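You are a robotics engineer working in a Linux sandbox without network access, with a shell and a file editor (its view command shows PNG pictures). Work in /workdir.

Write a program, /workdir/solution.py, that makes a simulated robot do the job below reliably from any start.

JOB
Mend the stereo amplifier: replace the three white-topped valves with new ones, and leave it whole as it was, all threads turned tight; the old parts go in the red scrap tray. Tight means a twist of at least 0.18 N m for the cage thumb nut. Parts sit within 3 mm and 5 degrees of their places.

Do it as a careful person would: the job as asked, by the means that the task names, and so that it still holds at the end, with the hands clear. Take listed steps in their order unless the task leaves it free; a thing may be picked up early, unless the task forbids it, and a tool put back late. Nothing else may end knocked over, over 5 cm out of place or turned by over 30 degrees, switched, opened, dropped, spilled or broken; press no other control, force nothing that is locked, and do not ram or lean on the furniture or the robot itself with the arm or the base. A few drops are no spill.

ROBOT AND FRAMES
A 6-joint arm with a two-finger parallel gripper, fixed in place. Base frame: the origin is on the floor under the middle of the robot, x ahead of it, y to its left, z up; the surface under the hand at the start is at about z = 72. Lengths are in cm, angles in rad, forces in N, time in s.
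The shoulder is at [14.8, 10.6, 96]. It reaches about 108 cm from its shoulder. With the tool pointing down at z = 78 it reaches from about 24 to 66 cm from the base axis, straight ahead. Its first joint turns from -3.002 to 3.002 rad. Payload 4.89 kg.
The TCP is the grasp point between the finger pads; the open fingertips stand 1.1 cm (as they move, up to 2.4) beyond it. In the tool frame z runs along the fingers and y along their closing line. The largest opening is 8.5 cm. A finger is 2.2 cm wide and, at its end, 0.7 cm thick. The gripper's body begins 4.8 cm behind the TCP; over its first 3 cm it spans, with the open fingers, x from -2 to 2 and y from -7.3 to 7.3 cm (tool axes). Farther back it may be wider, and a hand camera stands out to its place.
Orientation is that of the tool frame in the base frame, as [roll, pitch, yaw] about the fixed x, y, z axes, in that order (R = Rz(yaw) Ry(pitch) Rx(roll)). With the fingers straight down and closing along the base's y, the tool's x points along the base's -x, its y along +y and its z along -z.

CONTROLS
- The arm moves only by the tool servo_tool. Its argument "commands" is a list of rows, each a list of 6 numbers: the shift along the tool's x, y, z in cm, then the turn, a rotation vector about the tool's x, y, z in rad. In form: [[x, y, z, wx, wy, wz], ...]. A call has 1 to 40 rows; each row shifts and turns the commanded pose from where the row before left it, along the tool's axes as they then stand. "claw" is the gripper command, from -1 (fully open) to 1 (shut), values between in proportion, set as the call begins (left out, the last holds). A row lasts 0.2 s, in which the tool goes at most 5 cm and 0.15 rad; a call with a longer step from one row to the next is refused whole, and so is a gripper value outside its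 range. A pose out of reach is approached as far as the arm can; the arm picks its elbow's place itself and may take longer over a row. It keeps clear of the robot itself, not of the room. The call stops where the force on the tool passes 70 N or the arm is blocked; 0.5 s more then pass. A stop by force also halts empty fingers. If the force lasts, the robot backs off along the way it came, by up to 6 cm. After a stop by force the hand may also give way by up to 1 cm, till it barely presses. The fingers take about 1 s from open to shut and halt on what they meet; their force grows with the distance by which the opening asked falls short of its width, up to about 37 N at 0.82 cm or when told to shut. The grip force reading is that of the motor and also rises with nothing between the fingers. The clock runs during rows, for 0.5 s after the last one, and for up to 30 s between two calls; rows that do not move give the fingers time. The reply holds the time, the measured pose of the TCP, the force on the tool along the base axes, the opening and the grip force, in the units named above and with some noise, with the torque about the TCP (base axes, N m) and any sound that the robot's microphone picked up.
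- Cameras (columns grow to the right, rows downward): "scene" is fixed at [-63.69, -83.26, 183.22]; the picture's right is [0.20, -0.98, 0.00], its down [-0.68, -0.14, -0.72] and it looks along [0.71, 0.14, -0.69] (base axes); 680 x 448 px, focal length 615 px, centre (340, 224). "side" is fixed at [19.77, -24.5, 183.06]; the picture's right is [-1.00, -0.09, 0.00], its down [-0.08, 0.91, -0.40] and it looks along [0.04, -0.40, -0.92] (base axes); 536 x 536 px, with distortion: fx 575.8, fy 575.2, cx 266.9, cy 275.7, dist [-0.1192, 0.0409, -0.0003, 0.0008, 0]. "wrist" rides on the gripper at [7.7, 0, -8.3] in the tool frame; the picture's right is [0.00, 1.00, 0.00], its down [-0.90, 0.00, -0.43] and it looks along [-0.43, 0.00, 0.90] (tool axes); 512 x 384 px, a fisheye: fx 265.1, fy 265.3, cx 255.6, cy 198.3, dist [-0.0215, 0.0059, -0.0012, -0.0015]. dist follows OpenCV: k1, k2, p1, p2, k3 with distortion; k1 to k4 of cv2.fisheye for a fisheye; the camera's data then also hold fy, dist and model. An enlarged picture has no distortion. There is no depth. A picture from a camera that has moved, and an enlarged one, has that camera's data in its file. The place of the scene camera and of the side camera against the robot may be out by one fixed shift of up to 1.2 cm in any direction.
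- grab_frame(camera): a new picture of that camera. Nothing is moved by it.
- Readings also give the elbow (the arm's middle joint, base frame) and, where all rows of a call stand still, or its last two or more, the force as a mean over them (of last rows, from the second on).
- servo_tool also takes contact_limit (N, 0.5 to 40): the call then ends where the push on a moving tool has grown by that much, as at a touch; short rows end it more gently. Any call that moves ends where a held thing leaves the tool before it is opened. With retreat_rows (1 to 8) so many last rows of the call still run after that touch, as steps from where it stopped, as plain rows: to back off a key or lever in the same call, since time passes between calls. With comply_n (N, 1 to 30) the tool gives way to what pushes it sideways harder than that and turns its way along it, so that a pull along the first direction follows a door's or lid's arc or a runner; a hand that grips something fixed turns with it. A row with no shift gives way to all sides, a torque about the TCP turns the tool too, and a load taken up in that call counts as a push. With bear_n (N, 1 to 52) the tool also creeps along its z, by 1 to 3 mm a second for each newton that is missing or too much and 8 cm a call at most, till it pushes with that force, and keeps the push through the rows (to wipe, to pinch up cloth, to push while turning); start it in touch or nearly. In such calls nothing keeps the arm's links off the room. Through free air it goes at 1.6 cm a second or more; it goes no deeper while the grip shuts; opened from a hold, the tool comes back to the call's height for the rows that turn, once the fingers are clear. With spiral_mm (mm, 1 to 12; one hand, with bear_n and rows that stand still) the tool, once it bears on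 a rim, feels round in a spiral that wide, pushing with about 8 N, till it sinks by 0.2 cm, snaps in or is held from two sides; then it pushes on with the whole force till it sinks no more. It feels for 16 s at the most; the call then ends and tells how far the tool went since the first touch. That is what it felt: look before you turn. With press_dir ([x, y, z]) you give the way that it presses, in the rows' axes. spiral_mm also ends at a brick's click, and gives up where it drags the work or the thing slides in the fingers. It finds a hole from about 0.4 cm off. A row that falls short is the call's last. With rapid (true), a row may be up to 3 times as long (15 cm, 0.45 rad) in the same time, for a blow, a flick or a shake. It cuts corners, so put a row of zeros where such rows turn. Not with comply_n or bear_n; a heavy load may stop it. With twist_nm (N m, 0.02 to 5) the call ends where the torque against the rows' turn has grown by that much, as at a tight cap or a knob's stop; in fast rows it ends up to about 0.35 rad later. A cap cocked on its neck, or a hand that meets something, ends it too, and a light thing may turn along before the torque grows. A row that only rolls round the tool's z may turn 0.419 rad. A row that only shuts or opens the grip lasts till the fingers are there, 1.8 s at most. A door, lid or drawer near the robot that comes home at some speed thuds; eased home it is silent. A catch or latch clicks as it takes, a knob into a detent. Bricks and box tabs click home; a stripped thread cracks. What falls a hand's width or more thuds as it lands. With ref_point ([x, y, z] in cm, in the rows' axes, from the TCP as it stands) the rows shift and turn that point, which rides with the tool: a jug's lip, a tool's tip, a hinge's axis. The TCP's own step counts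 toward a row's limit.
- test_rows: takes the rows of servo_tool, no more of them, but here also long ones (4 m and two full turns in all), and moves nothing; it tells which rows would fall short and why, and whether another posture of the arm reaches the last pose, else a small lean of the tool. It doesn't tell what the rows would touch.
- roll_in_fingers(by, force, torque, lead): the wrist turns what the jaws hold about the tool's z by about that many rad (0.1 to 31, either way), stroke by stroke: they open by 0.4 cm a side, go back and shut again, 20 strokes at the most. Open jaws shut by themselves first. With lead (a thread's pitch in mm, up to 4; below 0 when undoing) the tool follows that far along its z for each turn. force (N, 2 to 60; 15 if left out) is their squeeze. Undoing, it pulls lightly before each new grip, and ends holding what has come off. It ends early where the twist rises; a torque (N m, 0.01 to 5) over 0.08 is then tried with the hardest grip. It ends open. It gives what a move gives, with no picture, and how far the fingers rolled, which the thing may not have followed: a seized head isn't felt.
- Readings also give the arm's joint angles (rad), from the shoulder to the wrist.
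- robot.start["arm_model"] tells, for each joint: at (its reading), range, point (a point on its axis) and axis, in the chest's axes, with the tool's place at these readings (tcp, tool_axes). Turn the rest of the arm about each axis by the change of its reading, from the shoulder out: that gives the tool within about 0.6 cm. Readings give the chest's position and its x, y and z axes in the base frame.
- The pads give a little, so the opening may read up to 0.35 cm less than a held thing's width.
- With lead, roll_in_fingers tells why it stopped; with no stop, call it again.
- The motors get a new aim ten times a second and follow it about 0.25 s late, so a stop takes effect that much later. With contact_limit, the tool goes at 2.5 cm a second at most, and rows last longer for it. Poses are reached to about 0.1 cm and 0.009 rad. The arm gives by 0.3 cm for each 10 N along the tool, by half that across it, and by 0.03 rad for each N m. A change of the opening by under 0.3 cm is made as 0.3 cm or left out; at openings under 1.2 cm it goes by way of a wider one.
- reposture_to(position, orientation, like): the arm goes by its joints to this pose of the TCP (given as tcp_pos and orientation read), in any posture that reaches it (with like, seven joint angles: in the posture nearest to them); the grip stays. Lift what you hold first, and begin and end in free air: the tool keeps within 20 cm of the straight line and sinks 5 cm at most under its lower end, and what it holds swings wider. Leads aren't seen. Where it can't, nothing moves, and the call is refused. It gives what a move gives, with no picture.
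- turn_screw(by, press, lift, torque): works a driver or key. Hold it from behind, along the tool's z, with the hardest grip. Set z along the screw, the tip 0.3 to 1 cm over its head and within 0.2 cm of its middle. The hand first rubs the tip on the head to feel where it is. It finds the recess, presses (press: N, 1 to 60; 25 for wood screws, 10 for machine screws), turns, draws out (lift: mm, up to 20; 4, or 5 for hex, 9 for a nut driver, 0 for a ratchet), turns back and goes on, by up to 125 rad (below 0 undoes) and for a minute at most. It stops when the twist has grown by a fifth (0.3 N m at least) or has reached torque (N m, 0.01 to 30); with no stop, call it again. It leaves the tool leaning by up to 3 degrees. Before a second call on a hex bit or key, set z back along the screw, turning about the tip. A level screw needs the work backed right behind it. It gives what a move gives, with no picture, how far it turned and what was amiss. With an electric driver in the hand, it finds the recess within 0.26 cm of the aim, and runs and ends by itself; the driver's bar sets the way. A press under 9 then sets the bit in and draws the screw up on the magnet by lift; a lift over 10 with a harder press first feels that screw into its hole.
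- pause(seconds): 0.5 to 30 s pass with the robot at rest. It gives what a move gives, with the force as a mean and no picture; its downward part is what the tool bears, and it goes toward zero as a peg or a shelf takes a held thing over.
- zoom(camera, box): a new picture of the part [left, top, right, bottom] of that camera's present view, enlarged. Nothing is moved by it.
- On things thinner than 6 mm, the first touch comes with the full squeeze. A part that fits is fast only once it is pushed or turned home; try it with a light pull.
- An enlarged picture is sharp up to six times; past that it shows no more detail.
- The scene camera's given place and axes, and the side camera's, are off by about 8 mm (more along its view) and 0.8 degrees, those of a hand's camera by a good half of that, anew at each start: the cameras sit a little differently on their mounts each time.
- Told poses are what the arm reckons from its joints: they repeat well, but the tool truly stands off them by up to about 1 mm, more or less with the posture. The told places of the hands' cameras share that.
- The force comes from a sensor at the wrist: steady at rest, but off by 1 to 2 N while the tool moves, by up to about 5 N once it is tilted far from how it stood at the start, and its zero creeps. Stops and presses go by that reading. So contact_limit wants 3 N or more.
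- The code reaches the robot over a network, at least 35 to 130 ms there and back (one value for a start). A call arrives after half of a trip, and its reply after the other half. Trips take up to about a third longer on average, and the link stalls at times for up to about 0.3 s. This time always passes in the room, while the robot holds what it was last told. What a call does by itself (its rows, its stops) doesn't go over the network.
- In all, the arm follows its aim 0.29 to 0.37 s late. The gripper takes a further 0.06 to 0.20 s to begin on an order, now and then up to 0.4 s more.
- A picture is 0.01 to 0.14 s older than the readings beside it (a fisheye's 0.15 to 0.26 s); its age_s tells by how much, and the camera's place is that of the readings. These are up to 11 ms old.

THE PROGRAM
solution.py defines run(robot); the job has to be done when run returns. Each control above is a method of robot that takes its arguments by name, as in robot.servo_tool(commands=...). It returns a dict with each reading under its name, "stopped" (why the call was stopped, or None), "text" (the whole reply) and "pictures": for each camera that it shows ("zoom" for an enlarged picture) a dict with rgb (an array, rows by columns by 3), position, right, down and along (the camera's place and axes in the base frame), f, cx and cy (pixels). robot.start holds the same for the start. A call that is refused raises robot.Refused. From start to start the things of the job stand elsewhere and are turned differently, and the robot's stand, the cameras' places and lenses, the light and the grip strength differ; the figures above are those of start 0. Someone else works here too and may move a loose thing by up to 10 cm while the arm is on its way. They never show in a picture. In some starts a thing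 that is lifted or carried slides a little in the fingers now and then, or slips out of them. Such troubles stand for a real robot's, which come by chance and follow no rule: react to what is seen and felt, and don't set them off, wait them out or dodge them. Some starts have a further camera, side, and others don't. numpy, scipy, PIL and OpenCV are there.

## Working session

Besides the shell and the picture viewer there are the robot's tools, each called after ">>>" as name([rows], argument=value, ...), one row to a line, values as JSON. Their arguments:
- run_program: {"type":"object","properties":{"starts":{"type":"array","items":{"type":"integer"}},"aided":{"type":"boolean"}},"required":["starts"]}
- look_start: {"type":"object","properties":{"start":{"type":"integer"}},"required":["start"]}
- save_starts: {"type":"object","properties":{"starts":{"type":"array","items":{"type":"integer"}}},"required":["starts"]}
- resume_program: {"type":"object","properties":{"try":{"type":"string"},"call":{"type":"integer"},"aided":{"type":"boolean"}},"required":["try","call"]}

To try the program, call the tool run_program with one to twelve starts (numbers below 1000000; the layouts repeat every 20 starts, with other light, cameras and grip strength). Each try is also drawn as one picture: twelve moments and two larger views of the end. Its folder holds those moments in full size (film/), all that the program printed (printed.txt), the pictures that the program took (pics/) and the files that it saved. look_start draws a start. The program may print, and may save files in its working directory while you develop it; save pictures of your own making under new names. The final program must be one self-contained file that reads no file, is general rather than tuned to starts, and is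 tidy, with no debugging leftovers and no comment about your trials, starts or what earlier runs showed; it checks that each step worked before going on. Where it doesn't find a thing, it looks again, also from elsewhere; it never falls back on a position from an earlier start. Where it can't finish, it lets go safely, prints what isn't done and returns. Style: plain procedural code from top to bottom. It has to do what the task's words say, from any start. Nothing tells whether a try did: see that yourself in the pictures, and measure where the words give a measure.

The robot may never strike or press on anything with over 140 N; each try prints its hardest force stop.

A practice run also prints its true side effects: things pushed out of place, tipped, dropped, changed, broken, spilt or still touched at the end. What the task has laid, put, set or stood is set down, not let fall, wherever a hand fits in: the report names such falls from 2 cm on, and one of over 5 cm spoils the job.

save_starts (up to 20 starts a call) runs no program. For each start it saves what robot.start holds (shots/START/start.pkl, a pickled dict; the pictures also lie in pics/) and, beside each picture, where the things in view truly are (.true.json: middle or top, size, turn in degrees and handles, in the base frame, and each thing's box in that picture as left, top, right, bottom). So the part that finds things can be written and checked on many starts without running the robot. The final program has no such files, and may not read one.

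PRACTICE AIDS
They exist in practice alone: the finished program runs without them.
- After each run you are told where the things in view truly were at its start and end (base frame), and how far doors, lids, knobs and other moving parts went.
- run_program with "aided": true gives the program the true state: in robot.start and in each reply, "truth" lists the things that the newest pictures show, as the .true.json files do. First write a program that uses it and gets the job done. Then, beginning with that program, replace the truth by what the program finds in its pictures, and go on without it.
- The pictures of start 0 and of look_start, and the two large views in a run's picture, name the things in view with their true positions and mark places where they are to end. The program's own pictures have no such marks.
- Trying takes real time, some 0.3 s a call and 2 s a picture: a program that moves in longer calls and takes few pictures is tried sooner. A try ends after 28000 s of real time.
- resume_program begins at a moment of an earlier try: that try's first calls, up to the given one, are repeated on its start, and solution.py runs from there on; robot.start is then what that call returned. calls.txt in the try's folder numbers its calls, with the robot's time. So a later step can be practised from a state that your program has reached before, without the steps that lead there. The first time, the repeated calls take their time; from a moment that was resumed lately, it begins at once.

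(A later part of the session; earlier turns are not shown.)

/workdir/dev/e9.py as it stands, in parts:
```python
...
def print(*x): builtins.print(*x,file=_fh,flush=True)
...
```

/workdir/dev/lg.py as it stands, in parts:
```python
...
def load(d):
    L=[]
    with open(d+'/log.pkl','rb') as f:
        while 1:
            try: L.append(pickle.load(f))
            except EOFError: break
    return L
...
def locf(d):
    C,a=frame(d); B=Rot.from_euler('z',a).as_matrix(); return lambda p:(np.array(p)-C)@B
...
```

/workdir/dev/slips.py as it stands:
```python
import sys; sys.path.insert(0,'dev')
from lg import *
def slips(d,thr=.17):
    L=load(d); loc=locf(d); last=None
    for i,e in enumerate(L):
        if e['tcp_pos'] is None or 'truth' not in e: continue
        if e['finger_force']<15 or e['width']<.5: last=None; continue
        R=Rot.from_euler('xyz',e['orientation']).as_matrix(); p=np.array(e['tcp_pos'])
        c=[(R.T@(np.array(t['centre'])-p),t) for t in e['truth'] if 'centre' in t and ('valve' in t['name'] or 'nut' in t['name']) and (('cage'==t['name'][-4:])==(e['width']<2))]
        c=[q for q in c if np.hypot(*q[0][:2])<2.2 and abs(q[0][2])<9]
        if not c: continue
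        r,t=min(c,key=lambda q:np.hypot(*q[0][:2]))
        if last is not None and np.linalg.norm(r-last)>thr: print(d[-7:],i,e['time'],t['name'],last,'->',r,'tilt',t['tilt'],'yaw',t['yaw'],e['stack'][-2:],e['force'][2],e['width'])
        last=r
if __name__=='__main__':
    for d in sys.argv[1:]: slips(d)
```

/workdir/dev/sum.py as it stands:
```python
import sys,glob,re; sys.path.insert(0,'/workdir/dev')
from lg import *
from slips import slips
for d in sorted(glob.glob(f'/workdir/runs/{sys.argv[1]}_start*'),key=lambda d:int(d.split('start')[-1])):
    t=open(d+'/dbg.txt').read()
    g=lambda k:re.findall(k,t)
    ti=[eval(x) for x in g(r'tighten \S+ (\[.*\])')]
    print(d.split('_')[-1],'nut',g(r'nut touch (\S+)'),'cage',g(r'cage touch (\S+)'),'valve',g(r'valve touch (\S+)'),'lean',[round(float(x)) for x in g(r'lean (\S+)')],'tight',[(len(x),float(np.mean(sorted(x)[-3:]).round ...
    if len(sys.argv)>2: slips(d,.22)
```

>>> run_program(starts=[43,22,42,45,47,48,51,52,54,55,56,57], aided=true)

```text
start 43: the program ran to its end; ended at 1070 s after 543 calls; force stops 0; side effects: none; picture: runs/021_start43/film.png
truly, at the start (base frame, cm): valve cage middle [26.2, -57.3, 86.4], turned -135.0 degrees; mirror-topped valve middle [58.7, -41.0, 79.6], turned -135.0 degrees; mirror-topped valve middle [54.8, -44.9, 79.6], turned -135.0 degrees; mirror-topped valve middle [24.5, -58.9, 84.4], turned -135.0 degrees; mirror-topped valve middle [50.9, -48.8, 79.6], turned -135.0 degrees; cage thumb nut middle [33.8, -49.6, 90.6], turned -135.0 degrees; cage thumb nut middle [18.5, -64.9, 90.6], turned -135.0 degrees; white-topped valve middle [31.1, -52.4, 84.4], turned -135.0 degrees; white-topped valve middle [27.8, -55.6, 84.4], turned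 -135.0 degrees; white-topped valve middle [21.3, -62.2, 84.4], turned -135.0 degrees; scrap top [13.1, -86.6, 75.2], turned -135.0 degrees; red scrap tray middle [13.1, -86.6, 76.5], turned -135.0 degrees
truly, at the end (base frame, cm): valve cage middle [26.1, -57.3, 86.4], turned -135.0 degrees; mirror-topped valve middle [31.1, -52.4, 84.3], turned -126.0 degrees; mirror-topped valve middle [27.8, -55.6, 84.4], turned -135.0 degrees; mirror-topped valve middle [24.5, -58.9, 84.4], turned -135.0 degrees; mirror-topped valve middle [21.3, -62.1, 84.3], turned -135.0 degrees; cage thumb nut middle [33.8, -49.6, 90.6], turned -169.0 degrees; cage thumb nut middle [18.5, -64.9, 90.6], turned -142.0 degrees; white-topped valve middle [9.7, -90.2, 76.8], turned -133.0 degrees; white-topped valve middle [13.4, -86.5, 76.8], turned -134.0 degrees; white-topped valve middle [16.3, -83.4, 76.8], turned 45.0 degrees; scrap top [13.1, -86.6, 75.2], turned -135.0 degrees; stereo amplifier middle [28.6, -59.7, 83.1], turned -135.0 degrees; beige repair board middle [28.3, -59.4, 74.0], turned -135.0 degrees; red scrap tray middle [13.1, -86.6, 76.5], turned -135.0 degrees; leaflet middle [47.1, -83.4, 85.3], turned -143.0 degrees
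truly, parts that move: badge press plunger slides from 0 (shut) to 31 (open) mm: -0 at the start, -0 to -0 on the way, -0 at the end; badge die slide slides from 0 (shut) to 100 (open) mm: 0 at the start, 0 to 0 on the way, 0 at the end
The three valves are replaced and the amplifier is closed.

start 22: the program ran to its end; ended at 1110 s after 560 calls; force stops 0; side effects: none; picture: runs/021_start22/film.png
truly, at the start (base frame, cm): valve cage middle [26.2, -64.3, 86.4], turned -135.0 degrees; mirror-topped valve middle [58.7, -48.1, 79.6], turned -135.0 degrees; mirror-topped valve middle [54.8, -52.0, 79.6], turned -135.0 degrees; mirror-topped valve middle [24.5, -66.0, 84.4], turned -135.0 degrees; mirror-topped valve middle [50.9, -55.9, 79.6], turned -135.0 degrees; cage thumb nut middle [33.8, -56.7, 90.6], turned -135.0 degrees; cage thumb nut middle [18.5, -72.0, 90.6], turned -135.0 degrees; white-topped valve middle [31.1, -59.5, 84.4], turned -135.0 degrees; white-topped valve middle [27.8, -62.7, 84.4], turned -135.0 degrees; white-topped valve middle [21.3, -69.2, 84.4], turned -135.0 degrees; scrap top [13.1, -93.7, 75.2], turned -135.0 degrees
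truly, at the end (base frame, cm): valve cage middle [26.1, -64.3, 86.4], turned -135.0 degrees; mirror-topped valve middle [31.0, -59.5, 84.4], turned -135.0 degrees; mirror-topped valve middle [27.8, -62.7, 84.3], turned -135.0 degrees; mirror-topped valve middle [24.5, -66.0, 84.4], turned -135.0 degrees; mirror-topped valve middle [21.3, -69.2, 84.3], turned -135.0 degrees; cage thumb nut middle [33.8, -56.7, 90.6], turned -166.0 degrees; cage thumb nut middle [18.5, -72.0, 90.6], turned -138.0 degrees; white-topped valve middle [10.3, -97.1, 76.8], turned -134.0 degrees; white-topped valve middle [13.2, -93.6, 76.8], turned -133.0 degrees; white-topped valve middle [16.5, -90.3, 76.8], turned 46.0 degrees; scrap top [13.1, -93.7, 75.2], turned -135.0 degrees; stereo amplifier middle [28.6, -66.8, 83.1], turned -135.0 degrees; beige repair board middle [28.3, -66.5, 74.0], turned -135.0 degrees; red scrap tray middle [13.1, -93.7, 76.5], turned -135.0 degrees; leaflet middle [52.2, -86.4, 85.3], turned -127.0 degrees
truly, parts that move: badge press plunger slides from 0 (shut) to 31 (open) mm: -0 at the start, -0 to -0 on the way, -0 at the end; badge die slide slides from 0 (shut) to 100 (open) mm: 0 at the start, 0 to 0 on the way, 0 at the end
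mishap remove_nut (1,) a part slipped out of the fingers
The three valves are replaced and the amplifier is closed.

start 42: the program ran to its end; ended at 1064 s after 545 calls; force stops 0; side effects: none; picture: runs/021_start42/film.png
truly, at the start (base frame, cm): valve cage middle [26.2, -64.3, 86.4], turned -135.0 degrees; mirror-topped valve middle [58.7, -48.1, 79.6], turned -135.0 degrees; mirror-topped valve middle [54.8, -52.0, 79.6], turned -135.0 degrees; mirror-topped valve middle [24.5, -66.0, 84.4], turned -135.0 degrees; mirror-topped valve middle [50.9, -55.9, 79.6], turned -135.0 degrees; cage thumb nut middle [33.8, -56.7, 90.6], turned -135.0 degrees; cage thumb nut middle [18.5, -72.0, 90.6], turned -135.0 degrees; white-topped valve middle [31.1, -59.5, 84.4], turned -135.0 degrees; white-topped valve middle [27.8, -62.7, 84.4], turned -135.0 degrees; white-topped valve middle [21.3, -69.2, 84.4], turned -135.0 degrees; scrap top [13.1, -93.7, 75.2], turned -135.0 degrees
truly, at the end (base frame, cm): valve cage middle [26.2, -64.3, 86.4], turned -135.0 degrees; mirror-topped valve middle [31.1, -59.5, 84.4], turned -135.0 degrees; mirror-topped valve middle [27.8, -62.7, 84.4], turned -135.0 degrees; mirror-topped valve middle [24.6, -66.0, 84.4], turned -135.0 degrees; mirror-topped valve middle [21.2, -69.2, 84.4], turned -135.0 degrees; cage thumb nut middle [33.8, -56.7, 90.6], turned -162.0 degrees; cage thumb nut middle [18.5, -72.0, 90.6], turned -145.0 degrees; white-topped valve middle [9.4, -98.1, 76.8], turned 46.0 degrees; white-topped valve middle [13.0, -94.1, 76.8], turned 45.0 degrees; white-topped valve middle [16.2, -91.0, 76.8], turned 46.0 degrees; scrap top [13.1, -93.7, 75.2], turned -135.0 degrees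; stereo amplifier middle [28.7, -66.8, 83.1], turned -135.0 degrees; beige repair board middle [28.3, -66.5, 74.0], turned -135.0 degrees; red scrap tray middle [13.1, -93.7, 76.5], turned -135.0 degrees; leaflet middle [52.2, -86.4, 85.3], turned -127.0 degrees
truly, parts that move: badge press plunger slides from 0 (shut) to 31 (open) mm: -0 at the start, -0 to -0 on the way, -0 at the end; badge die slide slides from 0 (shut) to 100 (open) mm: 0 at the start, 0 to 0 on the way, 0 at the end
The three valves are replaced and the amplifier is closed.

start 45: the program ran to its end; ended at 1124 s after 566 calls; force stops 0; side effects: none; picture: runs/021_start45/film.png
truly, at the start (base frame, cm): valve cage middle [22.6, -60.8, 86.4], turned -135.0 degrees; mirror-topped valve middle [55.2, -44.5, 79.6], turned -135.0 degrees; mirror-topped valve middle [51.3, -48.4, 79.6], turned -135.0 degrees; mirror-topped valve middle [21.0, -62.4, 84.4], turned -135.0 degrees; mirror-topped valve middle [47.4, -52.3, 79.6], turned -135.0 degrees; cage thumb nut middle [30.3, -53.2, 90.6], turned -135.0 degrees; cage thumb nut middle [15.0, -68.4, 90.6], turned -135.0 degrees; white-topped valve middle [27.5, -55.9, 84.4], turned -135.0 degrees; white-topped valve middle [24.3, -59.2, 84.4], turned -135.0 degrees; white-topped valve middle [17.7, -65.7, 84.4], turned -135.0 degrees; scrap top [9.5, -90.2, 75.2], turned -135.0 degrees; stereo amplifier middle [25.1, -63.3, 83.1], turned -135.0 degrees; beige repair board middle [24.7, -62.9, 74.0], turned -135.0 degrees
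truly, at the end (base frame, cm): valve cage middle [22.6, -60.7, 86.4], turned -135.0 degrees; mirror-topped valve middle [27.5, -55.9, 84.3], turned -135.0 degrees; mirror-topped valve middle [24.3, -59.2, 84.3], turned -135.0 degrees; mirror-topped valve middle [21.0, -62.4, 84.4], turned -135.0 degrees; mirror-topped valve middle [17.7, -65.7, 84.4], turned -135.0 degrees; cage thumb nut middle [30.3, -53.1, 90.6], turned -162.0 degrees; cage thumb nut middle [15.0, -68.4, 90.6], turned -141.0 degrees; white-topped valve middle [6.3, -93.3, 76.8], turned -133.0 degrees; white-topped valve middle [10.0, -89.6, 76.8], turned -132.0 degrees; white-topped valve middle [12.7, -86.5, 76.8], turned -134.0 degrees; scrap top [9.5, -90.2, 75.2], turned -135.0 degrees; stereo amplifier middle [25.1, -63.3, 83.1], turned -135.0 degrees; beige repair board middle [24.7, -62.9, 74.0], turned -135.0 degrees; red scrap tray middle [9.5, -90.2, 76.5], turned -135.0 degrees; leaflet middle [47.3, -83.4, 85.3], turned -130.0 degrees
truly, parts that move: badge press plunger slides from 0 (shut) to 31 (open) mm: -0 at the start, -0 to -0 on the way, -0 at the end; badge die slide slides from 0 (shut) to 100 (open) mm: 0 at the start, 0 to 0 on the way, 0 at the end
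mishap fit_cage () the cage has moved
The three valves are replaced and the amplifier is closed.

start 47: the program ran to its end; ended at 1091 s after 550 calls; force stops 0; side effects: none; picture: runs/021_start47/film.png
truly, at the start (base frame, cm): valve cage middle [33.2, -57.3, 86.4], turned -135.0 degrees; mirror-topped valve middle [65.8, -41.0, 79.6], turned -135.0 degrees; mirror-topped valve middle [61.9, -44.9, 79.6], turned -135.0 degrees; mirror-topped valve middle [31.6, -58.9, 84.4], turned -135.0 degrees; mirror-topped valve middle [58.0, -48.8, 79.6], turned -135.0 degrees; cage thumb nut middle [40.9, -49.6, 90.6], turned -135.0 degrees; cage thumb nut middle [25.6, -64.9, 90.6], turned -135.0 degrees; white-topped valve middle [38.1, -52.4, 84.4], turned -135.0 degrees; white-topped valve middle [34.9, -55.6, 84.4], turned -135.0 degrees; white-topped valve middle [28.4, -62.1, 84.4], turned -135.0 degrees; scrap top [20.2, -86.6, 75.2], turned -135.0 degrees
truly, at the end (base frame, cm): valve cage middle [33.3, -57.3, 86.4], turned -135.0 degrees; mirror-topped valve middle [38.1, -52.4, 84.4], turned -135.0 degrees; mirror-topped valve middle [34.9, -55.6, 84.3], turned -126.0 degrees; mirror-topped valve middle [31.6, -58.9, 84.4], turned -135.0 degrees; mirror-topped valve middle [28.4, -62.2, 84.4], turned -135.0 degrees; cage thumb nut middle [40.9, -49.6, 90.6], turned -177.0 degrees; cage thumb nut middle [25.6, -64.9, 90.6], turned -141.0 degrees; white-topped valve middle [17.3, -90.9, 76.8], turned 46.0 degrees; white-topped valve middle [19.8, -87.8, 76.8], turned 46.0 degrees; white-topped valve middle [23.6, -83.7, 76.8], turned 46.0 degrees; scrap top [20.2, -86.6, 75.2], turned -135.0 degrees; stereo amplifier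 middle [35.7, -59.7, 83.1], turned -135.0 degrees; beige repair board middle [35.4, -59.4, 74.0], turned -135.0 degrees; red scrap tray middle [20.2, -86.6, 76.5], turned -135.0 degrees
truly, parts that move: badge press plunger slides from 0 (shut) to 31 (open) mm: -0 at the start, -0 to -0 on the way, -0 at the end; badge die slide slides from 0 (shut) to 100 (open) mm: 0 at the start, 0 to 0 on the way, 0 at the end
The three valves are replaced and the amplifier is closed.

start 48: the program ran to its end; ended at 1080 s after 536 calls; force stops 0; side effects: none; picture: runs/021_start48/film.png
truly, at the start (base frame, cm): valve cage middle [36.8, -60.8, 86.4], turned -135.0 degrees; mirror-topped valve middle [69.3, -44.5, 79.6], turned -135.0 degrees; mirror-topped valve middle [65.4, -48.4, 79.6], turned -135.0 degrees; mirror-topped valve middle [35.2, -62.4, 84.4], turned -135.0 degrees; mirror-topped valve middle [61.5, -52.3, 79.6], turned -135.0 degrees; cage thumb nut middle [44.4, -53.2, 90.6], turned -135.0 degrees; cage thumb nut middle [29.1, -68.4, 90.6], turned -135.0 degrees; white-topped valve middle [41.7, -55.9, 84.4], turned -135.0 degrees; white-topped valve middle [38.4, -59.2, 84.4], turned -135.0 degrees; white-topped valve middle [31.9, -65.7, 84.4], turned -135.0 degrees; scrap top [23.7, -90.2, 75.2], turned -135.0 degrees
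truly, at the end (base frame, cm): valve cage middle [36.7, -60.7, 86.4], turned -135.0 degrees; mirror-topped valve middle [41.6, -55.9, 84.4], turned -135.0 degrees; mirror-topped valve middle [38.4, -59.2, 84.3], turned -135.0 degrees; mirror-topped valve middle [35.1, -62.4, 84.4], turned -135.0 degrees; mirror-topped valve middle [31.9, -65.7, 84.3], turned -135.0 degrees; cage thumb nut middle [44.4, -53.2, 90.6], turned -170.0 degrees; cage thumb nut middle [29.1, -68.4, 90.6], turned -158.0 degrees; white-topped valve middle [21.2, -93.4, 76.7], turned -131.0 degrees; white-topped valve middle [23.9, -89.6, 76.7], turned -133.0 degrees; white-topped valve middle [27.7, -86.2, 76.7], turned -135.0 degrees; scrap top [23.7, -90.2, 75.2], turned -135.0 degrees; stereo amplifier middle [39.2, -63.3, 83.1], turned -135.0 degrees; beige repair board middle [38.9, -62.9, 74.0], turned -135.0 degrees; red scrap tray middle [23.7, -90.2, 76.5], turned -135.0 degrees; leaflet middle [62.6, -81.5, 85.3], turned -140.0 degrees
truly, parts that move: badge press plunger slides from 0 (shut) to 31 (open) mm: -0 at the start, -0 to -0 on the way, -0 at the end; badge die slide slides from 0 (shut) to 100 (open) mm: 0 at the start, 0 to 0 on the way, 0 at the end
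The three valves are replaced and the amplifier is closed.

start 51: the program ran to its end; ended at 1117 s after 554 calls; force stops 0; side effects: none; picture: runs/021_start51/film.png
truly, at the start (base frame, cm): valve cage middle [26.2, -50.2, 86.4], turned -135.0 degrees; mirror-topped valve middle [58.7, -33.9, 79.6], turned -135.0 degrees; mirror-topped valve middle [54.8, -37.8, 79.6], turned -135.0 degrees; mirror-topped valve middle [24.5, -51.8, 84.4], turned -135.0 degrees; mirror-topped valve middle [50.9, -41.7, 79.6], turned -135.0 degrees; cage thumb nut middle [33.8, -42.6, 90.6], turned -135.0 degrees; cage thumb nut middle [18.5, -57.8, 90.6], turned -135.0 degrees; white-topped valve middle [31.1, -45.3, 84.4], turned -135.0 degrees; white-topped valve middle [27.8, -48.6, 84.4], turned -135.0 degrees; white-topped valve middle [21.3, -55.1, 84.4], turned -135.0 degrees; scrap top [13.1, -79.5, 75.2], turned -135.0 degrees; blue lead plug middle [71.9, -22.8, 72.7], turned 137.0 degrees
truly, at the end (base frame, cm): valve cage middle [26.1, -50.1, 86.4], turned -136.0 degrees; mirror-topped valve middle [31.0, -45.3, 84.3], turned -135.0 degrees; mirror-topped valve middle [27.8, -48.6, 84.3], turned -130.0 degrees; mirror-topped valve middle [24.5, -51.8, 84.4], turned -135.0 degrees; mirror-topped valve middle [21.3, -55.1, 84.3], turned -135.0 degrees; cage thumb nut middle [33.8, -42.6, 90.6], turned -170.0 degrees; cage thumb nut middle [18.5, -57.8, 90.6], turned -147.0 degrees; white-topped valve middle [10.2, -83.3, 76.8], turned -134.0 degrees; white-topped valve middle [13.2, -79.5, 76.8], turned -134.0 degrees; white-topped valve middle [16.2, -76.1, 76.8], turned -133.0 degrees; scrap top [13.1, -79.5, 75.2], turned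 -135.0 degrees; stereo amplifier middle [28.6, -52.7, 83.1], turned -135.0 degrees; beige repair board middle [28.3, -52.3, 74.0], turned -135.0 degrees; red scrap tray middle [13.1, -79.5, 76.5], turned -135.0 degrees; leaflet middle [50.1, -73.9, 85.3], turned -131.0 degrees
truly, parts that move: badge press plunger slides from 0 (shut) to 31 (open) mm: -0 at the start, -0 to -0 on the way, -0 at the end; badge die slide slides from 0 (shut) to 100 (open) mm: 0 at the start, 0 to 0 on the way, 0 at the end
The three valves are replaced and the amplifier is closed.

start 52: the program ran to its end; ended at 1044 s after 536 calls; force stops 0; side effects: none; picture: runs/021_start52/film.png
truly, at the start (base frame, cm): valve cage middle [19.1, -57.3, 86.4], turned -135.0 degrees; mirror-topped valve middle [51.6, -41.0, 79.6], turned -135.0 degrees; mirror-topped valve middle [47.7, -44.9, 79.6], turned -135.0 degrees; mirror-topped valve middle [17.5, -58.9, 84.4], turned -135.0 degrees; mirror-topped valve middle [43.9, -48.8, 79.6], turned -135.0 degrees; cage thumb nut middle [26.7, -49.6, 90.6], turned -135.0 degrees; cage thumb nut middle [11.5, -64.9, 90.6], turned -135.0 degrees; white-topped valve middle [24.0, -52.4, 84.4], turned -135.0 degrees; white-topped valve middle [20.7, -55.6, 84.4], turned -135.0 degrees; white-topped valve middle [14.2, -62.2, 84.4], turned -135.0 degrees; scrap top [6.0, -86.6, 75.2], turned -135.0 degrees; stereo amplifier middle [21.6, -59.7, 83.1], turned -135.0 degrees
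truly, at the end (base frame, cm): valve cage middle [19.1, -57.2, 86.4], turned -135.0 degrees; mirror-topped valve middle [24.0, -52.4, 84.3], turned -135.0 degrees; mirror-topped valve middle [20.7, -55.6, 84.4], turned -135.0 degrees; mirror-topped valve middle [17.5, -58.9, 84.4], turned -135.0 degrees; mirror-topped valve middle [14.2, -62.1, 84.3], turned -135.0 degrees; cage thumb nut middle [26.7, -49.6, 90.6], turned -153.0 degrees; cage thumb nut middle [11.5, -64.9, 90.6], turned -137.0 degrees; white-topped valve middle [2.7, -90.7, 76.8], turned 46.0 degrees; white-topped valve middle [6.0, -87.0, 76.8], turned 46.0 degrees; white-topped valve middle [9.3, -83.3, 76.8], turned 46.0 degrees; scrap top [6.0, -86.6, 75.2], turned -135.0 degrees; stereo amplifier middle [21.6, -59.7, 83.1], turned -135.0 degrees; beige repair board middle [21.2, -59.4, 74.0], turned -135.0 degrees; red scrap tray middle [6.0, -86.6, 76.5], turned -135.0 degrees; leaflet middle [40.4, -80.6, 85.3], turned -134.0 degrees
truly, parts that move: badge press plunger slides from 0 (shut) to 31 (open) mm: -0 at the start, -0 to -0 on the way, -0 at the end; badge die slide slides from 0 (shut) to 100 (open) mm: 0 at the start, 0 to 0 on the way, 0 at the end
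The three valves are replaced and the amplifier is closed.

start 54: the program ran to its end; ended at 1074 s after 554 calls; force stops 0; side effects: none; picture: runs/021_start54/film.png
truly, at the start (base frame, cm): valve cage middle [29.7, -60.8, 86.4], turned -135.0 degrees; mirror-topped valve middle [62.2, -44.5, 79.6], turned -135.0 degrees; mirror-topped valve middle [58.3, -48.4, 79.6], turned -135.0 degrees; mirror-topped valve middle [28.1, -62.4, 84.4], turned -135.0 degrees; mirror-topped valve middle [54.5, -52.3, 79.6], turned -135.0 degrees; cage thumb nut middle [37.3, -53.2, 90.6], turned -135.0 degrees; cage thumb nut middle [22.1, -68.4, 90.6], turned -135.0 degrees; white-topped valve middle [34.6, -55.9, 84.4], turned -135.0 degrees; white-topped valve middle [31.3, -59.2, 84.4], turned -135.0 degrees; white-topped valve middle [24.8, -65.7, 84.4], turned -135.0 degrees; scrap top [16.6, -90.2, 75.2], turned -135.0 degrees; stereo amplifier middle [32.2, -63.3, 83.1], turned -135.0 degrees
truly, at the end (base frame, cm): valve cage middle [29.7, -60.8, 86.4], turned -135.0 degrees; mirror-topped valve middle [34.6, -55.9, 84.4], turned -135.0 degrees; mirror-topped valve middle [31.4, -59.2, 84.4], turned -135.0 degrees; mirror-topped valve middle [28.1, -62.4, 84.4], turned -135.0 degrees; mirror-topped valve middle [24.8, -65.7, 84.3], turned -124.0 degrees; cage thumb nut middle [37.4, -53.2, 90.6], turned -169.0 degrees; cage thumb nut middle [22.1, -68.4, 90.6], turned -150.0 degrees; white-topped valve middle [14.0, -93.0, 76.8], turned -131.0 degrees; white-topped valve middle [16.5, -90.2, 76.8], turned -133.0 degrees; white-topped valve middle [19.8, -86.7, 76.8], turned -133.0 degrees; scrap top [16.6, -90.2, 75.2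], turned -135.0 degrees; stereo amplifier middle [32.2, -63.3, 83.1], turned -135.0 degrees; beige repair board middle [31.8, -62.9, 74.0], turned -135.0 degrees; red scrap tray middle [16.6, -90.2, 76.5], turned -135.0 degrees; leaflet middle [51.2, -86.7, 85.3], turned -141.0 degrees
truly, parts that move: badge press plunger slides from 0 (shut) to 31 (open) mm: -0 at the start, -0 to -0 on the way, -0 at the end; badge die slide slides from 0 (shut) to 100 (open) mm: 0 at the start, 0 to 0 on the way, 0 at the end
The three valves are replaced and the amplifier is closed.

start 55: the program ran to its end; ended at 1046 s after 531 calls; force stops 0; side effects: none; picture: runs/021_start55/film.png
truly, at the start (base frame, cm): valve cage middle [60.8, 29.7, 86.4], turned -45.0 degrees; mirror-topped valve middle [44.5, 62.2, 79.6], turned -45.0 degrees; mirror-topped valve middle [48.4, 58.3, 79.6], turned -45.0 degrees; mirror-topped valve middle [62.4, 28.1, 84.4], turned -45.0 degrees; mirror-topped valve middle [52.3, 54.4, 79.6], turned -45.0 degrees; cage thumb nut middle [53.2, 37.3, 90.6], turned -45.0 degrees; cage thumb nut middle [68.4, 22.1, 90.6], turned -45.0 degrees; white-topped valve middle [55.9, 34.6, 84.4], turned -45.0 degrees; white-topped valve middle [59.2, 31.3, 84.4], turned -45.0 degrees; white-topped valve middle [65.7, 24.8, 84.4], turned -45.0 degrees; scrap top [90.2, 16.6, 75.2], turned -45.0 degrees
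truly, at the end (base frame, cm): valve cage middle [60.8, 29.7, 86.4], turned -45.0 degrees; mirror-topped valve middle [55.9, 34.6, 84.3], turned -45.0 degrees; mirror-topped valve middle [59.2, 31.3, 84.4], turned -45.0 degrees; mirror-topped valve middle [62.4, 28.1, 84.4], turned -45.0 degrees; mirror-topped valve middle [65.6, 24.7, 84.4], turned -45.0 degrees; cage thumb nut middle [53.2, 37.3, 90.6], turned -79.0 degrees; cage thumb nut middle [68.4, 22.1, 90.6], turned -69.0 degrees; white-topped valve middle [93.8, 13.4, 76.8], turned 136.0 degrees; white-topped valve middle [90.0, 17.0, 76.8], turned -44.0 degrees; white-topped valve middle [86.9, 20.0, 76.8], turned -44.0 degrees; scrap top [90.2, 16.6, 75.2], turned -45.0 degrees; stereo amplifier middle [63.3, 32.2, 83.1], turned -45.0 degrees; beige repair board middle [62.9, 31.8, 74.0], turned -45.0 degrees; red scrap tray middle [90.2, 16.6, 76.5], turned -45.0 degrees; leaflet middle [81.0, 54.3, 85.3], turned -43.0 degrees
truly, parts that move: badge press plunger slides from 0 (shut) to 31 (open) mm: -0 at the start, -0 to -0 on the way, -0 at the end; badge die slide slides from 0 (shut) to 100 (open) mm: 0 at the start, 0 to 0 on the way, 0 at the end
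The three valves are replaced and the amplifier is closed.

start 56: the program ran to its end; ended at 1106 s after 550 calls; force stops 0; side effects: none; picture: runs/021_start56/film.png
truly, at the start (base frame, cm): valve cage middle [26.2, -64.3, 86.4], turned -135.0 degrees; mirror-topped valve middle [58.7, -48.1, 79.6], turned -135.0 degrees; mirror-topped valve middle [54.8, -52.0, 79.6], turned -135.0 degrees; mirror-topped valve middle [24.5, -66.0, 84.4], turned -135.0 degrees; mirror-topped valve middle [50.9, -55.9, 79.6], turned -135.0 degrees; cage thumb nut middle [33.8, -56.7, 90.6], turned -135.0 degrees; cage thumb nut middle [18.5, -72.0, 90.6], turned -135.0 degrees; white-topped valve middle [31.1, -59.5, 84.4], turned -135.0 degrees; white-topped valve middle [27.8, -62.7, 84.4], turned -135.0 degrees; white-topped valve middle [21.3, -69.2, 84.4], turned -135.0 degrees; scrap top [13.1, -93.7, 75.2], turned -135.0 degrees
truly, at the end (base frame, cm): valve cage middle [26.2, -64.4, 86.4], turned -135.0 degrees; mirror-topped valve middle [31.0, -59.5, 84.4], turned -135.0 degrees; mirror-topped valve middle [27.8, -62.7, 84.4], turned -135.0 degrees; mirror-topped valve middle [24.5, -66.0, 84.4], turned -135.0 degrees; mirror-topped valve middle [21.2, -69.2, 84.4], turned -128.0 degrees; cage thumb nut middle [33.8, -56.7, 90.6], turned -163.0 degrees; cage thumb nut middle [18.5, -72.0, 90.6], turned -145.0 degrees; white-topped valve middle [9.3, -98.3, 76.8], turned 45.0 degrees; white-topped valve middle [13.2, -93.9, 76.8], turned -134.0 degrees; white-topped valve middle [16.2, -90.8, 76.8], turned 46.0 degrees; scrap top [13.1, -93.7, 75.2], turned -135.0 degrees; stereo amplifier middle [28.6, -66.8, 83.1], turned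 -135.0 degrees; beige repair board middle [28.3, -66.5, 74.0], turned -135.0 degrees; red scrap tray middle [13.1, -93.7, 76.5], turned -135.0 degrees; leaflet middle [51.8, -86.7, 85.3], turned -130.0 degrees
truly, parts that move: badge press plunger slides from 0 (shut) to 31 (open) mm: -0 at the start, -0 to -0 on the way, -0 at the end; badge die slide slides from 0 (shut) to 100 (open) mm: 0 at the start, 0 to 0 on the way, 0 at the end
The three valves are replaced and the amplifier is closed.

start 57: the program ran to its end; ended at 1044 s after 553 calls; force stops 0; side effects: none; picture: runs/021_start57/film.png
truly, at the start (base frame, cm): valve cage middle [15.6, -53.7, 86.4], turned -135.0 degrees; mirror-topped valve middle [48.1, -37.5, 79.6], turned -135.0 degrees; mirror-topped valve middle [44.2, -41.4, 79.6], turned -135.0 degrees; mirror-topped valve middle [13.9, -55.4, 84.4], turned -135.0 degrees; mirror-topped valve middle [40.3, -45.2, 79.6], turned -135.0 degrees; cage thumb nut middle [23.2, -46.1, 90.6], turned -135.0 degrees; cage thumb nut middle [7.9, -61.4, 90.6], turned -135.0 degrees; white-topped valve middle [20.4, -48.9, 84.4], turned -135.0 degrees; white-topped valve middle [17.2, -52.1, 84.4], turned -135.0 degrees; white-topped valve middle [10.7, -58.6, 84.4], turned -135.0 degrees; scrap top [2.5, -83.1, 75.2], turned -135.0 degrees; stereo amplifier middle [18.0, -56.2, 83.1], turned -135.0 degrees
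truly, at the end (base frame, cm): valve cage middle [15.6, -53.7, 86.4], turned -135.0 degrees; mirror-topped valve middle [20.5, -48.9, 84.4], turned -135.0 degrees; mirror-topped valve middle [17.2, -52.1, 84.4], turned -135.0 degrees; mirror-topped valve middle [14.0, -55.4, 84.4], turned -135.0 degrees; mirror-topped valve middle [10.7, -58.6, 84.3], turned -135.0 degrees; cage thumb nut middle [23.2, -46.1, 90.6], turned -153.0 degrees; cage thumb nut middle [7.9, -61.4, 90.6], turned -107.0 degrees; white-topped valve middle [-1.1, -87.6, 76.8], turned 46.0 degrees; white-topped valve middle [2.1, -83.7, 76.8], turned 46.0 degrees; white-topped valve middle [5.4, -80.1, 76.8], turned 46.0 degrees; scrap top [2.5, -83.1, 75.2], turned -135.0 degrees; stereo amplifier middle [18.1, -56.2, 83.1], turned -135.0 degrees; beige repair board middle [17.7, -55.9, 74.0], turned -135.0 degrees; red scrap tray middle [2.5, -83.1, 76.5], turned -135.0 degrees
truly, parts that move: badge press plunger slides from 0 (shut) to 31 (open) mm: -0 at the start, -0 to -0 on the way, -0 at the end; badge die slide slides from 0 (shut) to 100 (open) mm: 0 at the start, 0 to 0 on the way, 0 at the end
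The three valves are replaced and the amplifier is closed.
```

```bash
cd /workdir; python3 dev/sum.py 021 1 | cut -c1-220; grep -h "white area" runs/021_*/dbg.txt | cut -d' ' -f4- | awk '{printf "%s/%.1f ", $1,$2; if(NR%3==0) print ""}'
```

```text
start22 nut ['0.03', '-0.32'] cage ['0.0'] valve ['0.56', '0.55', '0.59', '0.58', '0.61', '0.6'] lean [57, 57, 57] tight [(15, 0.26), (13, 0.24)] minring 0.23
start22 498 984.9 cage thumb nut [ 0.   -0.02  1.79] -> [0.04 0.   1.43] tilt 0 yaw -120.0 ['fit_nut:902', 'persist:1188'] -0.2 2.69
start42 nut ['0.0', '0.0'] cage ['-0.08'] valve ['0.73', '0.65', '0.63', '0.76', '0.63', '0.64', '0.65'] lean [57, 57, 57] tight [(10, 0.33), (10, 0.37)] minring 0.24
start43 nut ['-0.02', '-0.02'] cage ['0.02'] valve ['0.83', '0.82', '0.68', '0.67', '0.68', '0.69'] lean [57, 57, 57] tight [(19, 0.25), (15, 0.24)] minring 0.33
start45 nut ['0.02', '0.02'] cage ['-0.01'] valve ['0.61', '0.66', '0.66', '0.69', '0.79', '0.78'] lean [57, 57, 57] tight [(14, 0.21), (9, 0.26), (11, 0.36)] minring 0.0
start47 nut ['-0.01', '0.01'] cage ['0.26'] valve ['0.66', '0.73', '0.68', '0.67', '0.8', '0.66'] lean [57, 57, 57] tight [(12, 0.22), (14, 0.34), (10, 0.28)] minring 0.32
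start47 85 154.1 cage thumb nut [-0.03 -0.02  1.2 ] -> [-0.08  0.    0.83] tilt 0 yaw -150.0 ['remove_nut:842', 'persist:1188'] 0.6 2.67
start47 366 741.9 valve cage [-0.06  0.02  6.15] -> [ 0.   -0.04  6.48] tilt 0 yaw -135.0 ['fit_cage:992', 'persist:1188'] -1.9 1.36
start48 nut ['-0.04', '0.15'] cage ['0.02'] valve ['0.61', '0.61', '0.63', '0.59', '0.67', '0.73'] lean [57, 57, 57] tight [(10, 0.35), (13, 0.27)] minring 0.29
start48 478 966.8 cage thumb nut [0.06 0.02 1.96] -> [0.17 0.02 1.75] tilt 0 yaw -144.0 ['fit_nut:904', 'persist:1188'] 9.2 2.72
start51 nut ['-0.02', '-0.05'] cage ['1.18'] valve ['0.79', '0.68', '0.63', '0.62', '0.64', '0.61'] lean [57, 57, 57] tight [(8, 0.05), (14, 0.41), (10, 0.29)] minring 0.37
start51 363 745.0 valve cage [0.05 0.   6.17] -> [0.11 0.05 6.69] tilt 0 yaw -135.0 ['fit_cage:985', 'persist:1188'] -2.2 1.34
start51 365 750.3 valve cage [ 0.17 -0.02  6.69] -> [ 0.11 -0.01  7.38] tilt 0 yaw -135.0 ['fit_cage:988', 'persist:1188'] -2.1 1.41
start52 nut ['-0.02', '0.02'] cage ['0.09'] valve ['0.68', '0.72', '0.7', '0.7', '0.82', '0.71'] lean [57, 57, 57] tight [(12, 0.28), (15, 0.24)] minring 0.25
start54 nut ['-0.01', '-0.01'] cage ['0.01'] valve ['0.83', '0.71', '0.61', '0.66', '0.58', '0.61'] lean [57, 57, 57] tight [(20, 0.27), (10, 0.22), (9, 0.36)] minring 0.27
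start55 nut ['-0.05', '-0.03'] cage ['0.02'] valve ['0.7', '0.84', '0.7', '0.65', '0.66', '0.7', '0.69'] lean [57, 57, 57] tight [(9, 0.35), (7, 0.36)] minring 0.26
start56 nut ['-0.08', '-0.01'] cage ['0.04'] valve ['0.71', '0.71', '0.72', '0.65', '0.68', '0.7', '0.75'] lean [57, 57, 57] tight [(15, 0.27), (9, 0.2), (9, 0.26)] minring 0.25
start56 436 906.7 cage thumb nut [-0.12 -0.09  1.75] -> [0.09 0.11 1.71] tilt 0 yaw -154.0 ['fit_nut:907', 'persist:1188'] 0.0 2.73
start57 nut ['0.0', '-0.02'] cage ['0.05'] valve ['0.81', '0.68', '0.63', '0.68', '0.7', '0.76'] lean [57, 57, 57] tight [(14, 0.41), (13, 0.26)] minring 0.27
start57 450 865.5 cage thumb nut [0.09 0.08 1.68] -> [-0.1  -0.09  1.64] tilt 0 yaw -128.0 ['fit_nut:907', 'persist:1188'] -1.0 2.69
start57 533 1016.7 cage thumb nut [0.17 0.11 1.71] -> [-0.11 -0.14  1.65] tilt 0 yaw -87.0 ['fit_nut:907', 'persist:1188'] -0.1 2.72
0.8/3.8 0.8/8.8 0.8/14.9 
0.8/3.6 0.8/8.0 0.8/14.4 
0.8/3.9 0.8/8.9 0.8/15.7 
0.8/3.7 0.8/8.1 0.8/14.2 
0.8/3.7 0.8/8.8 0.8/14.8 
0.8/3.5 0.8/8.4 0.8/14.0 
0.8/4.1 0.8/8.5 0.8/14.2 
0.8/3.8 0.8/8.9 0.8/14.8 
0.8/3.8 0.8/8.1 0.8/14.3 
0.8/4.0 0.8/8.6 0.8/15.5 
0.8/3.5 0.8/8.2 0.8/15.2 
0.8/3.8 0.8/8.2 0.8/15.0 
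```

```bash
cd /workdir && cat > dev/tight.py <<'E'
import sys; sys.path.insert(0,'/workdir/dev')
from lg import *
def show(d):
    L=load(d); loc=locf(d); cur=None; rows=[]
    for i,e in enumerate(L):
        if e['tcp_pos'] is None or not any(s.startswith('screw_down') for s in e['stack']): continue
        p=loc(e['tcp_pos']); side=int(np.sign(p[0]))
        t=[t for t in e.get('truth',[]) if 'nut' in t['name'] and abs(loc(t['centre'])[0]-p[0])<1 and abs(loc(t['centre'])[1])<1]
        if not t: continue
        t=t[0]
        if loc(t['centre'])[2]<90.68 or 1:
            rows.append((side,i,'T' if any(s.startswith('tighten') for s in e['stack']) else e['stack'][1].split(':')[0][:4],round(e['joint angles'][-1],2),e['torque'][2],t['yaw'],t['centre'][2],e['force'][2],e['finger_force']))
    for side in (-1,1):
        r=[x for x in rows if x[0]==side]
        k=[j for j,x in enumerate(r) if x[2]=='T']
        if not k: continue
        print(d[-7:],side,' '.join('%s(q%.2f %.2f y%d)'%(x[2][0] if x[2]=='T' else x[2],x[3],x[4],x[5]) for x in r[k[0]-6:]))
for d in sys.argv[1:]: show(d)
E
python3 dev/tight.py runs/021_start57 runs/021_start52 runs/021_start47
```

```text
start57 -1 grip(q-2.85 0.00 y18) roll(q-0.03 0.02 y-128) set_(q-0.08 0.01 y-126) roll(q-2.85 0.01 y-126) <gen(q-2.84 0.01 y-126) grip(q-2.85 -0.02 y-126) T(q-2.80 -0.04 y-128) T(q-2.75 0.10 y-131) T(q-2.70 0.16 y-134) T(q-2.65 0.08 y-136) T(q-2.60 0.03 y-136) T(q-2.55 0.09 y-136) T(q-2.50 0.11 y-138) T(q-2.45 0.18 y-140) T(q-2.40 0.21 y-143) T(q-2.36 0.19 y-145) T(q-2.31 0.22 y-147) T(q-2.26 0.35 y-149) T(q-2.21 0.42 y-151) T(q-2.16 0.40 y-153)
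start57 1 grip(q-2.85 0.00 y60) roll(q-0.04 -0.03 y-87) set_(q-0.05 0.01 y-87) roll(q-2.85 0.02 y-87) <gen(q-2.85 0.00 y-87) grip(q-2.85 0.04 y-87) T(q-2.81 0.07 y-89) T(q-2.75 0.13 y-92) T(q-2.70 0.12 y-95) T(q-2.66 0.19 y-97) T(q-2.61 0.22 y-100) T(q-2.56 0.15 y-101) T(q-2.50 0.18 y-101) T(q-2.45 0.07 y-101) T(q-2.40 0.02 y-101) T(q-2.36 0.22 y-102) T(q-2.31 0.20 y-103) T(q-2.26 0.34 y-105) T(q-2.21 0.32 y-107)
start52 -1 grip(q-2.85 0.01 y18) roll(q-0.02 -0.10 y-136) set_(q-0.02 0.00 y-136) roll(q-2.85 0.02 y-136) <gen(q-2.85 0.00 y-136) grip(q-2.85 0.01 y-136) T(q-2.81 0.13 y-138) T(q-2.76 0.10 y-141) T(q-2.71 0.15 y-144) T(q-2.66 0.22 y-147) T(q-2.61 0.33 y-150) T(q-2.56 0.20 y-152) T(q-2.51 0.28 y-152) T(q-2.46 0.26 y-152) T(q-2.41 0.12 y-153) T(q-2.36 0.10 y-153) T(q-2.31 0.11 y-153) T(q-2.25 -0.02 y-153)
start52 1 grip(q-2.85 0.01 y35) roll(q0.09 -0.05 y-117) set_(q0.06 0.01 y-115) roll(q-2.85 0.01 y-115) <gen(q-2.85 0.00 y-115) grip(q-2.85 0.04 y-115) T(q-2.81 0.10 y-118) T(q-2.75 0.06 y-121) T(q-2.71 0.14 y-123) T(q-2.65 0.05 y-126) T(q-2.61 0.14 y-129) T(q-2.56 0.22 y-129) T(q-2.50 0.09 y-129) T(q-2.46 0.14 y-130) T(q-2.40 0.07 y-130) T(q-2.35 0.09 y-130) T(q-2.31 0.18 y-130) T(q-2.26 0.26 y-131) T(q-2.21 0.21 y-133) T(q-2.16 0.21 y-136) T(q-2.11 0.32 y-137)
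start47 -1 grip(q-2.84 0.01 y6) roll(q0.03 -0.06 y-145) set_(q0.02 0.00 y-145) roll(q-2.86 0.00 y-145) <gen(q-2.85 -0.02 y-145) grip(q-2.85 -0.03 y-145) T(q-2.81 0.00 y-147) T(q-2.76 0.01 y-150) T(q-2.71 0.11 y-153) T(q-2.66 0.18 y-155) T(q-2.62 0.18 y-158) T(q-2.57 0.16 y-160) T(q-2.51 0.17 y-160) T(q-2.46 0.11 y-161) T(q-2.40 0.13 y-161) T(q-2.36 0.07 y-161) T(q-2.31 0.12 y-161) T(q-2.27 0.22 y-162) roll(q-2.10 -0.37 y-174) set_(q-2.12 0.01 y-174) roll(q-2.85 -0.01 y-174) <gen(q-2.85 0.00 y-174) grip(q-2.85 0.03 y-174) T(q-2.81 0.21 y-174) T(q-2.75 0.18 y-174) T(q-2.70 0.11 y-174) T(q-2.65 0.12 y-174) T(q-2.60 0.21 y-174) T(q-2.56 0.28 y-175) T(q-2.51 0.39 y-175) T(q-2.46 0.39 y-176) T(q-2.41 0.34 y-176) T(q-2.36 0.27 y-177) T(q-2.31 0.18 y-177) T(q-2.25 0.20 y-177) T(q-2.20 0.16 y-177) T(q-2.15 0.05 y-177)
start47 1 grip(q-2.85 -0.02 y32) roll(q0.04 -0.27 y-133) set_(q0.04 0.00 y-133) roll(q-2.85 0.00 y-133) <gen(q-2.85 -0.01 y-133) grip(q-2.85 0.01 y-133) T(q-2.81 0.19 y-134) T(q-2.76 0.24 y-135) T(q-2.71 0.15 y-135) T(q-2.66 0.03 y-135) T(q-2.60 0.08 y-135) T(q-2.56 0.15 y-135) T(q-2.51 0.18 y-135) T(q-2.46 0.28 y-137) T(q-2.41 0.24 y-139) T(q-2.37 0.34 y-141)
```

```bash
cd /workdir && cat > dev/tight2.py <<'E'
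import sys,glob; sys.path.insert(0,'/workdir/dev')
from lg import *
ALL=[]
def show(d):
    L=load(d); loc=locf(d); rows=[]
    for i,e in enumerate(L):
        if e['tcp_pos'] is None or not any(s.startswith('screw_down') for s in e['stack']): continue
        p=loc(e['tcp_pos']); side=int(np.sign(p[0]))
        t=[t for t in e.get('truth',[]) if 'nut' in t['name'] and abs(loc(t['centre'])[0]-p[0])<1 and abs(loc(t['centre'])[1])<1]
        if t: rows.append((side,any(s.startswith('tighten') for s in e['stack']),e['torque'][2],t[0]['yaw'],e['finger_force'],e['joint angles'][-1]))
    for side in (-1,1):
        r=[x for x in rows if x[0]==side]
        k=[j for j,x in enumerate(r) if x[1]]
        if not k: continue
        y=-np.degrees(np.unwrap(np.radians([x[3] for x in r]))); y-=y[-1]
        pts=np.array([(y[j],r[j][2]) for j in k if y[j]-y[j-1]>=1.5 and y[j]>-45])
        if len(pts)==0: print(d[-7:],side,'no moving steps'); continue
        est=np.mean(pts[:,1]-0.0135*pts[:,0])
        ALL.append((pts,est))
        print(d[-7:],side,'grip',max(x[4] for x in r),'turn in tighten %.0f'%-y[k[0]-1],'n',len(pts),'est final %.2f'%est,'top3 %.2f'%np.mean(sorted(r[j][2] for j in k)[-3:]),'max %.2f'%max(r[j][2] for j in k))
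for b in sys.argv[1:]:
    for d in sorted(glob.glob(f'/workdir/runs/{b}_start*')): show(d)
X=np.concatenate([p[:,0]-p[:,0].mean() for p,_ in ALL]); Y=np.concatenate([p[:,1]-p[:,1].mean() for p,_ in ALL])
print('slope',X@Y/(X@X),'sd',np.std(Y-X*(X@Y/(X@X))))
E
python3 dev/tight2.py 021 020
```

```text
start22 -1 grip 39.6 turn in tighten 17 n 7 est final 0.31 top3 0.29 max 0.31
start22 1 grip 39.4 turn in tighten 23 n 7 est final 0.31 top3 0.26 max 0.28
start42 -1 grip 41.3 turn in tighten 12 n 5 est final 0.31 top3 0.30 max 0.43
start42 1 grip 41.4 turn in tighten 20 n 8 est final 0.34 top3 0.35 max 0.37
start43 -1 grip 38.3 turn in tighten 11 n 4 est final 0.32 top3 0.28 max 0.30
start43 1 no moving steps
start45 -1 no moving steps
start45 1 grip 36.5 turn in tighten 8 n 2 est final 0.36 top3 0.33 max 0.33
start47 -1 grip 38.5 turn in tighten 32 n 6 est final 0.42 top3 0.37 max 0.39
start47 1 grip 38.3 turn in tighten 8 n 3 est final 0.31 top3 0.29 max 0.34
start48 -1 grip 36.4 turn in tighten 8 n 3 est final 0.35 top3 0.32 max 0.32
start48 1 no moving steps
start51 -1 grip 43.5 turn in tighten 80 n 11 est final 0.30 top3 0.38 max 0.44
start51 1 grip 43.5 turn in tighten 6 n 1 est final 0.28 top3 0.32 max 0.35
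start52 -1 grip 37.4 turn in tighten 17 n 6 est final 0.29 top3 0.29 max 0.33
start52 1 grip 37.4 turn in tighten 22 n 7 est final 0.27 top3 0.27 max 0.32
start54 -1 grip 31.4 turn in tighten 20 n 7 est final 0.30 top3 0.30 max 0.31
start54 1 grip 31.5 turn in tighten 12 n 2 est final 0.36 top3 0.33 max 0.35
start55 -1 grip 40.5 turn in tighten 11 n 5 est final 0.35 top3 0.32 max 0.37
start55 1 grip 40.3 turn in tighten 8 n 3 est final 0.32 top3 0.33 max 0.36
start56 -1 grip 31.5 turn in tighten 10 n 3 est final 0.34 top3 0.30 max 0.32
start56 1 no moving steps
start57 -1 grip 40.2 turn in tighten 27 n 12 est final 0.36 top3 0.39 max 0.42
start57 1 grip 40.3 turn in tighten 20 n 7 est final 0.32 top3 0.29 max 0.34
start21 -1 grip 39.3 turn in tighten 20 n 7 est final 0.24 top3 0.28 max 0.31
start22 -1 grip 39.3 turn in tighten 16 n 3 est final 0.36 top3 0.32 max 0.33
start32 -1 grip 39.2 turn in tighten 26 n 9 est final 0.31 top3 0.31 max 0.33
start39 -1 grip 37.2 turn in tighten 183 n 2 est final 0.43 top3 0.34 max 0.40
start43 -1 grip 38.4 turn in tighten 13 n 2 est final 0.36 top3 0.29 max 0.31
start44 -1 grip 31.4 turn in tighten 27 n 10 est final 0.32 top3 0.31 max 0.34
start44 1 grip 31.5 turn in tighten 23 n 9 est final 0.33 top3 0.31 max 0.34
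start50 -1 grip 34.3 turn in tighten 25 n 6 est final 0.39 top3 0.30 max 0.33
start53 -1 grip 37.5 turn in tighten 22 n 7 est final 0.26 top3 0.22 max 0.26
slope 0.014302398758315205 sd 0.04567479765320117
```

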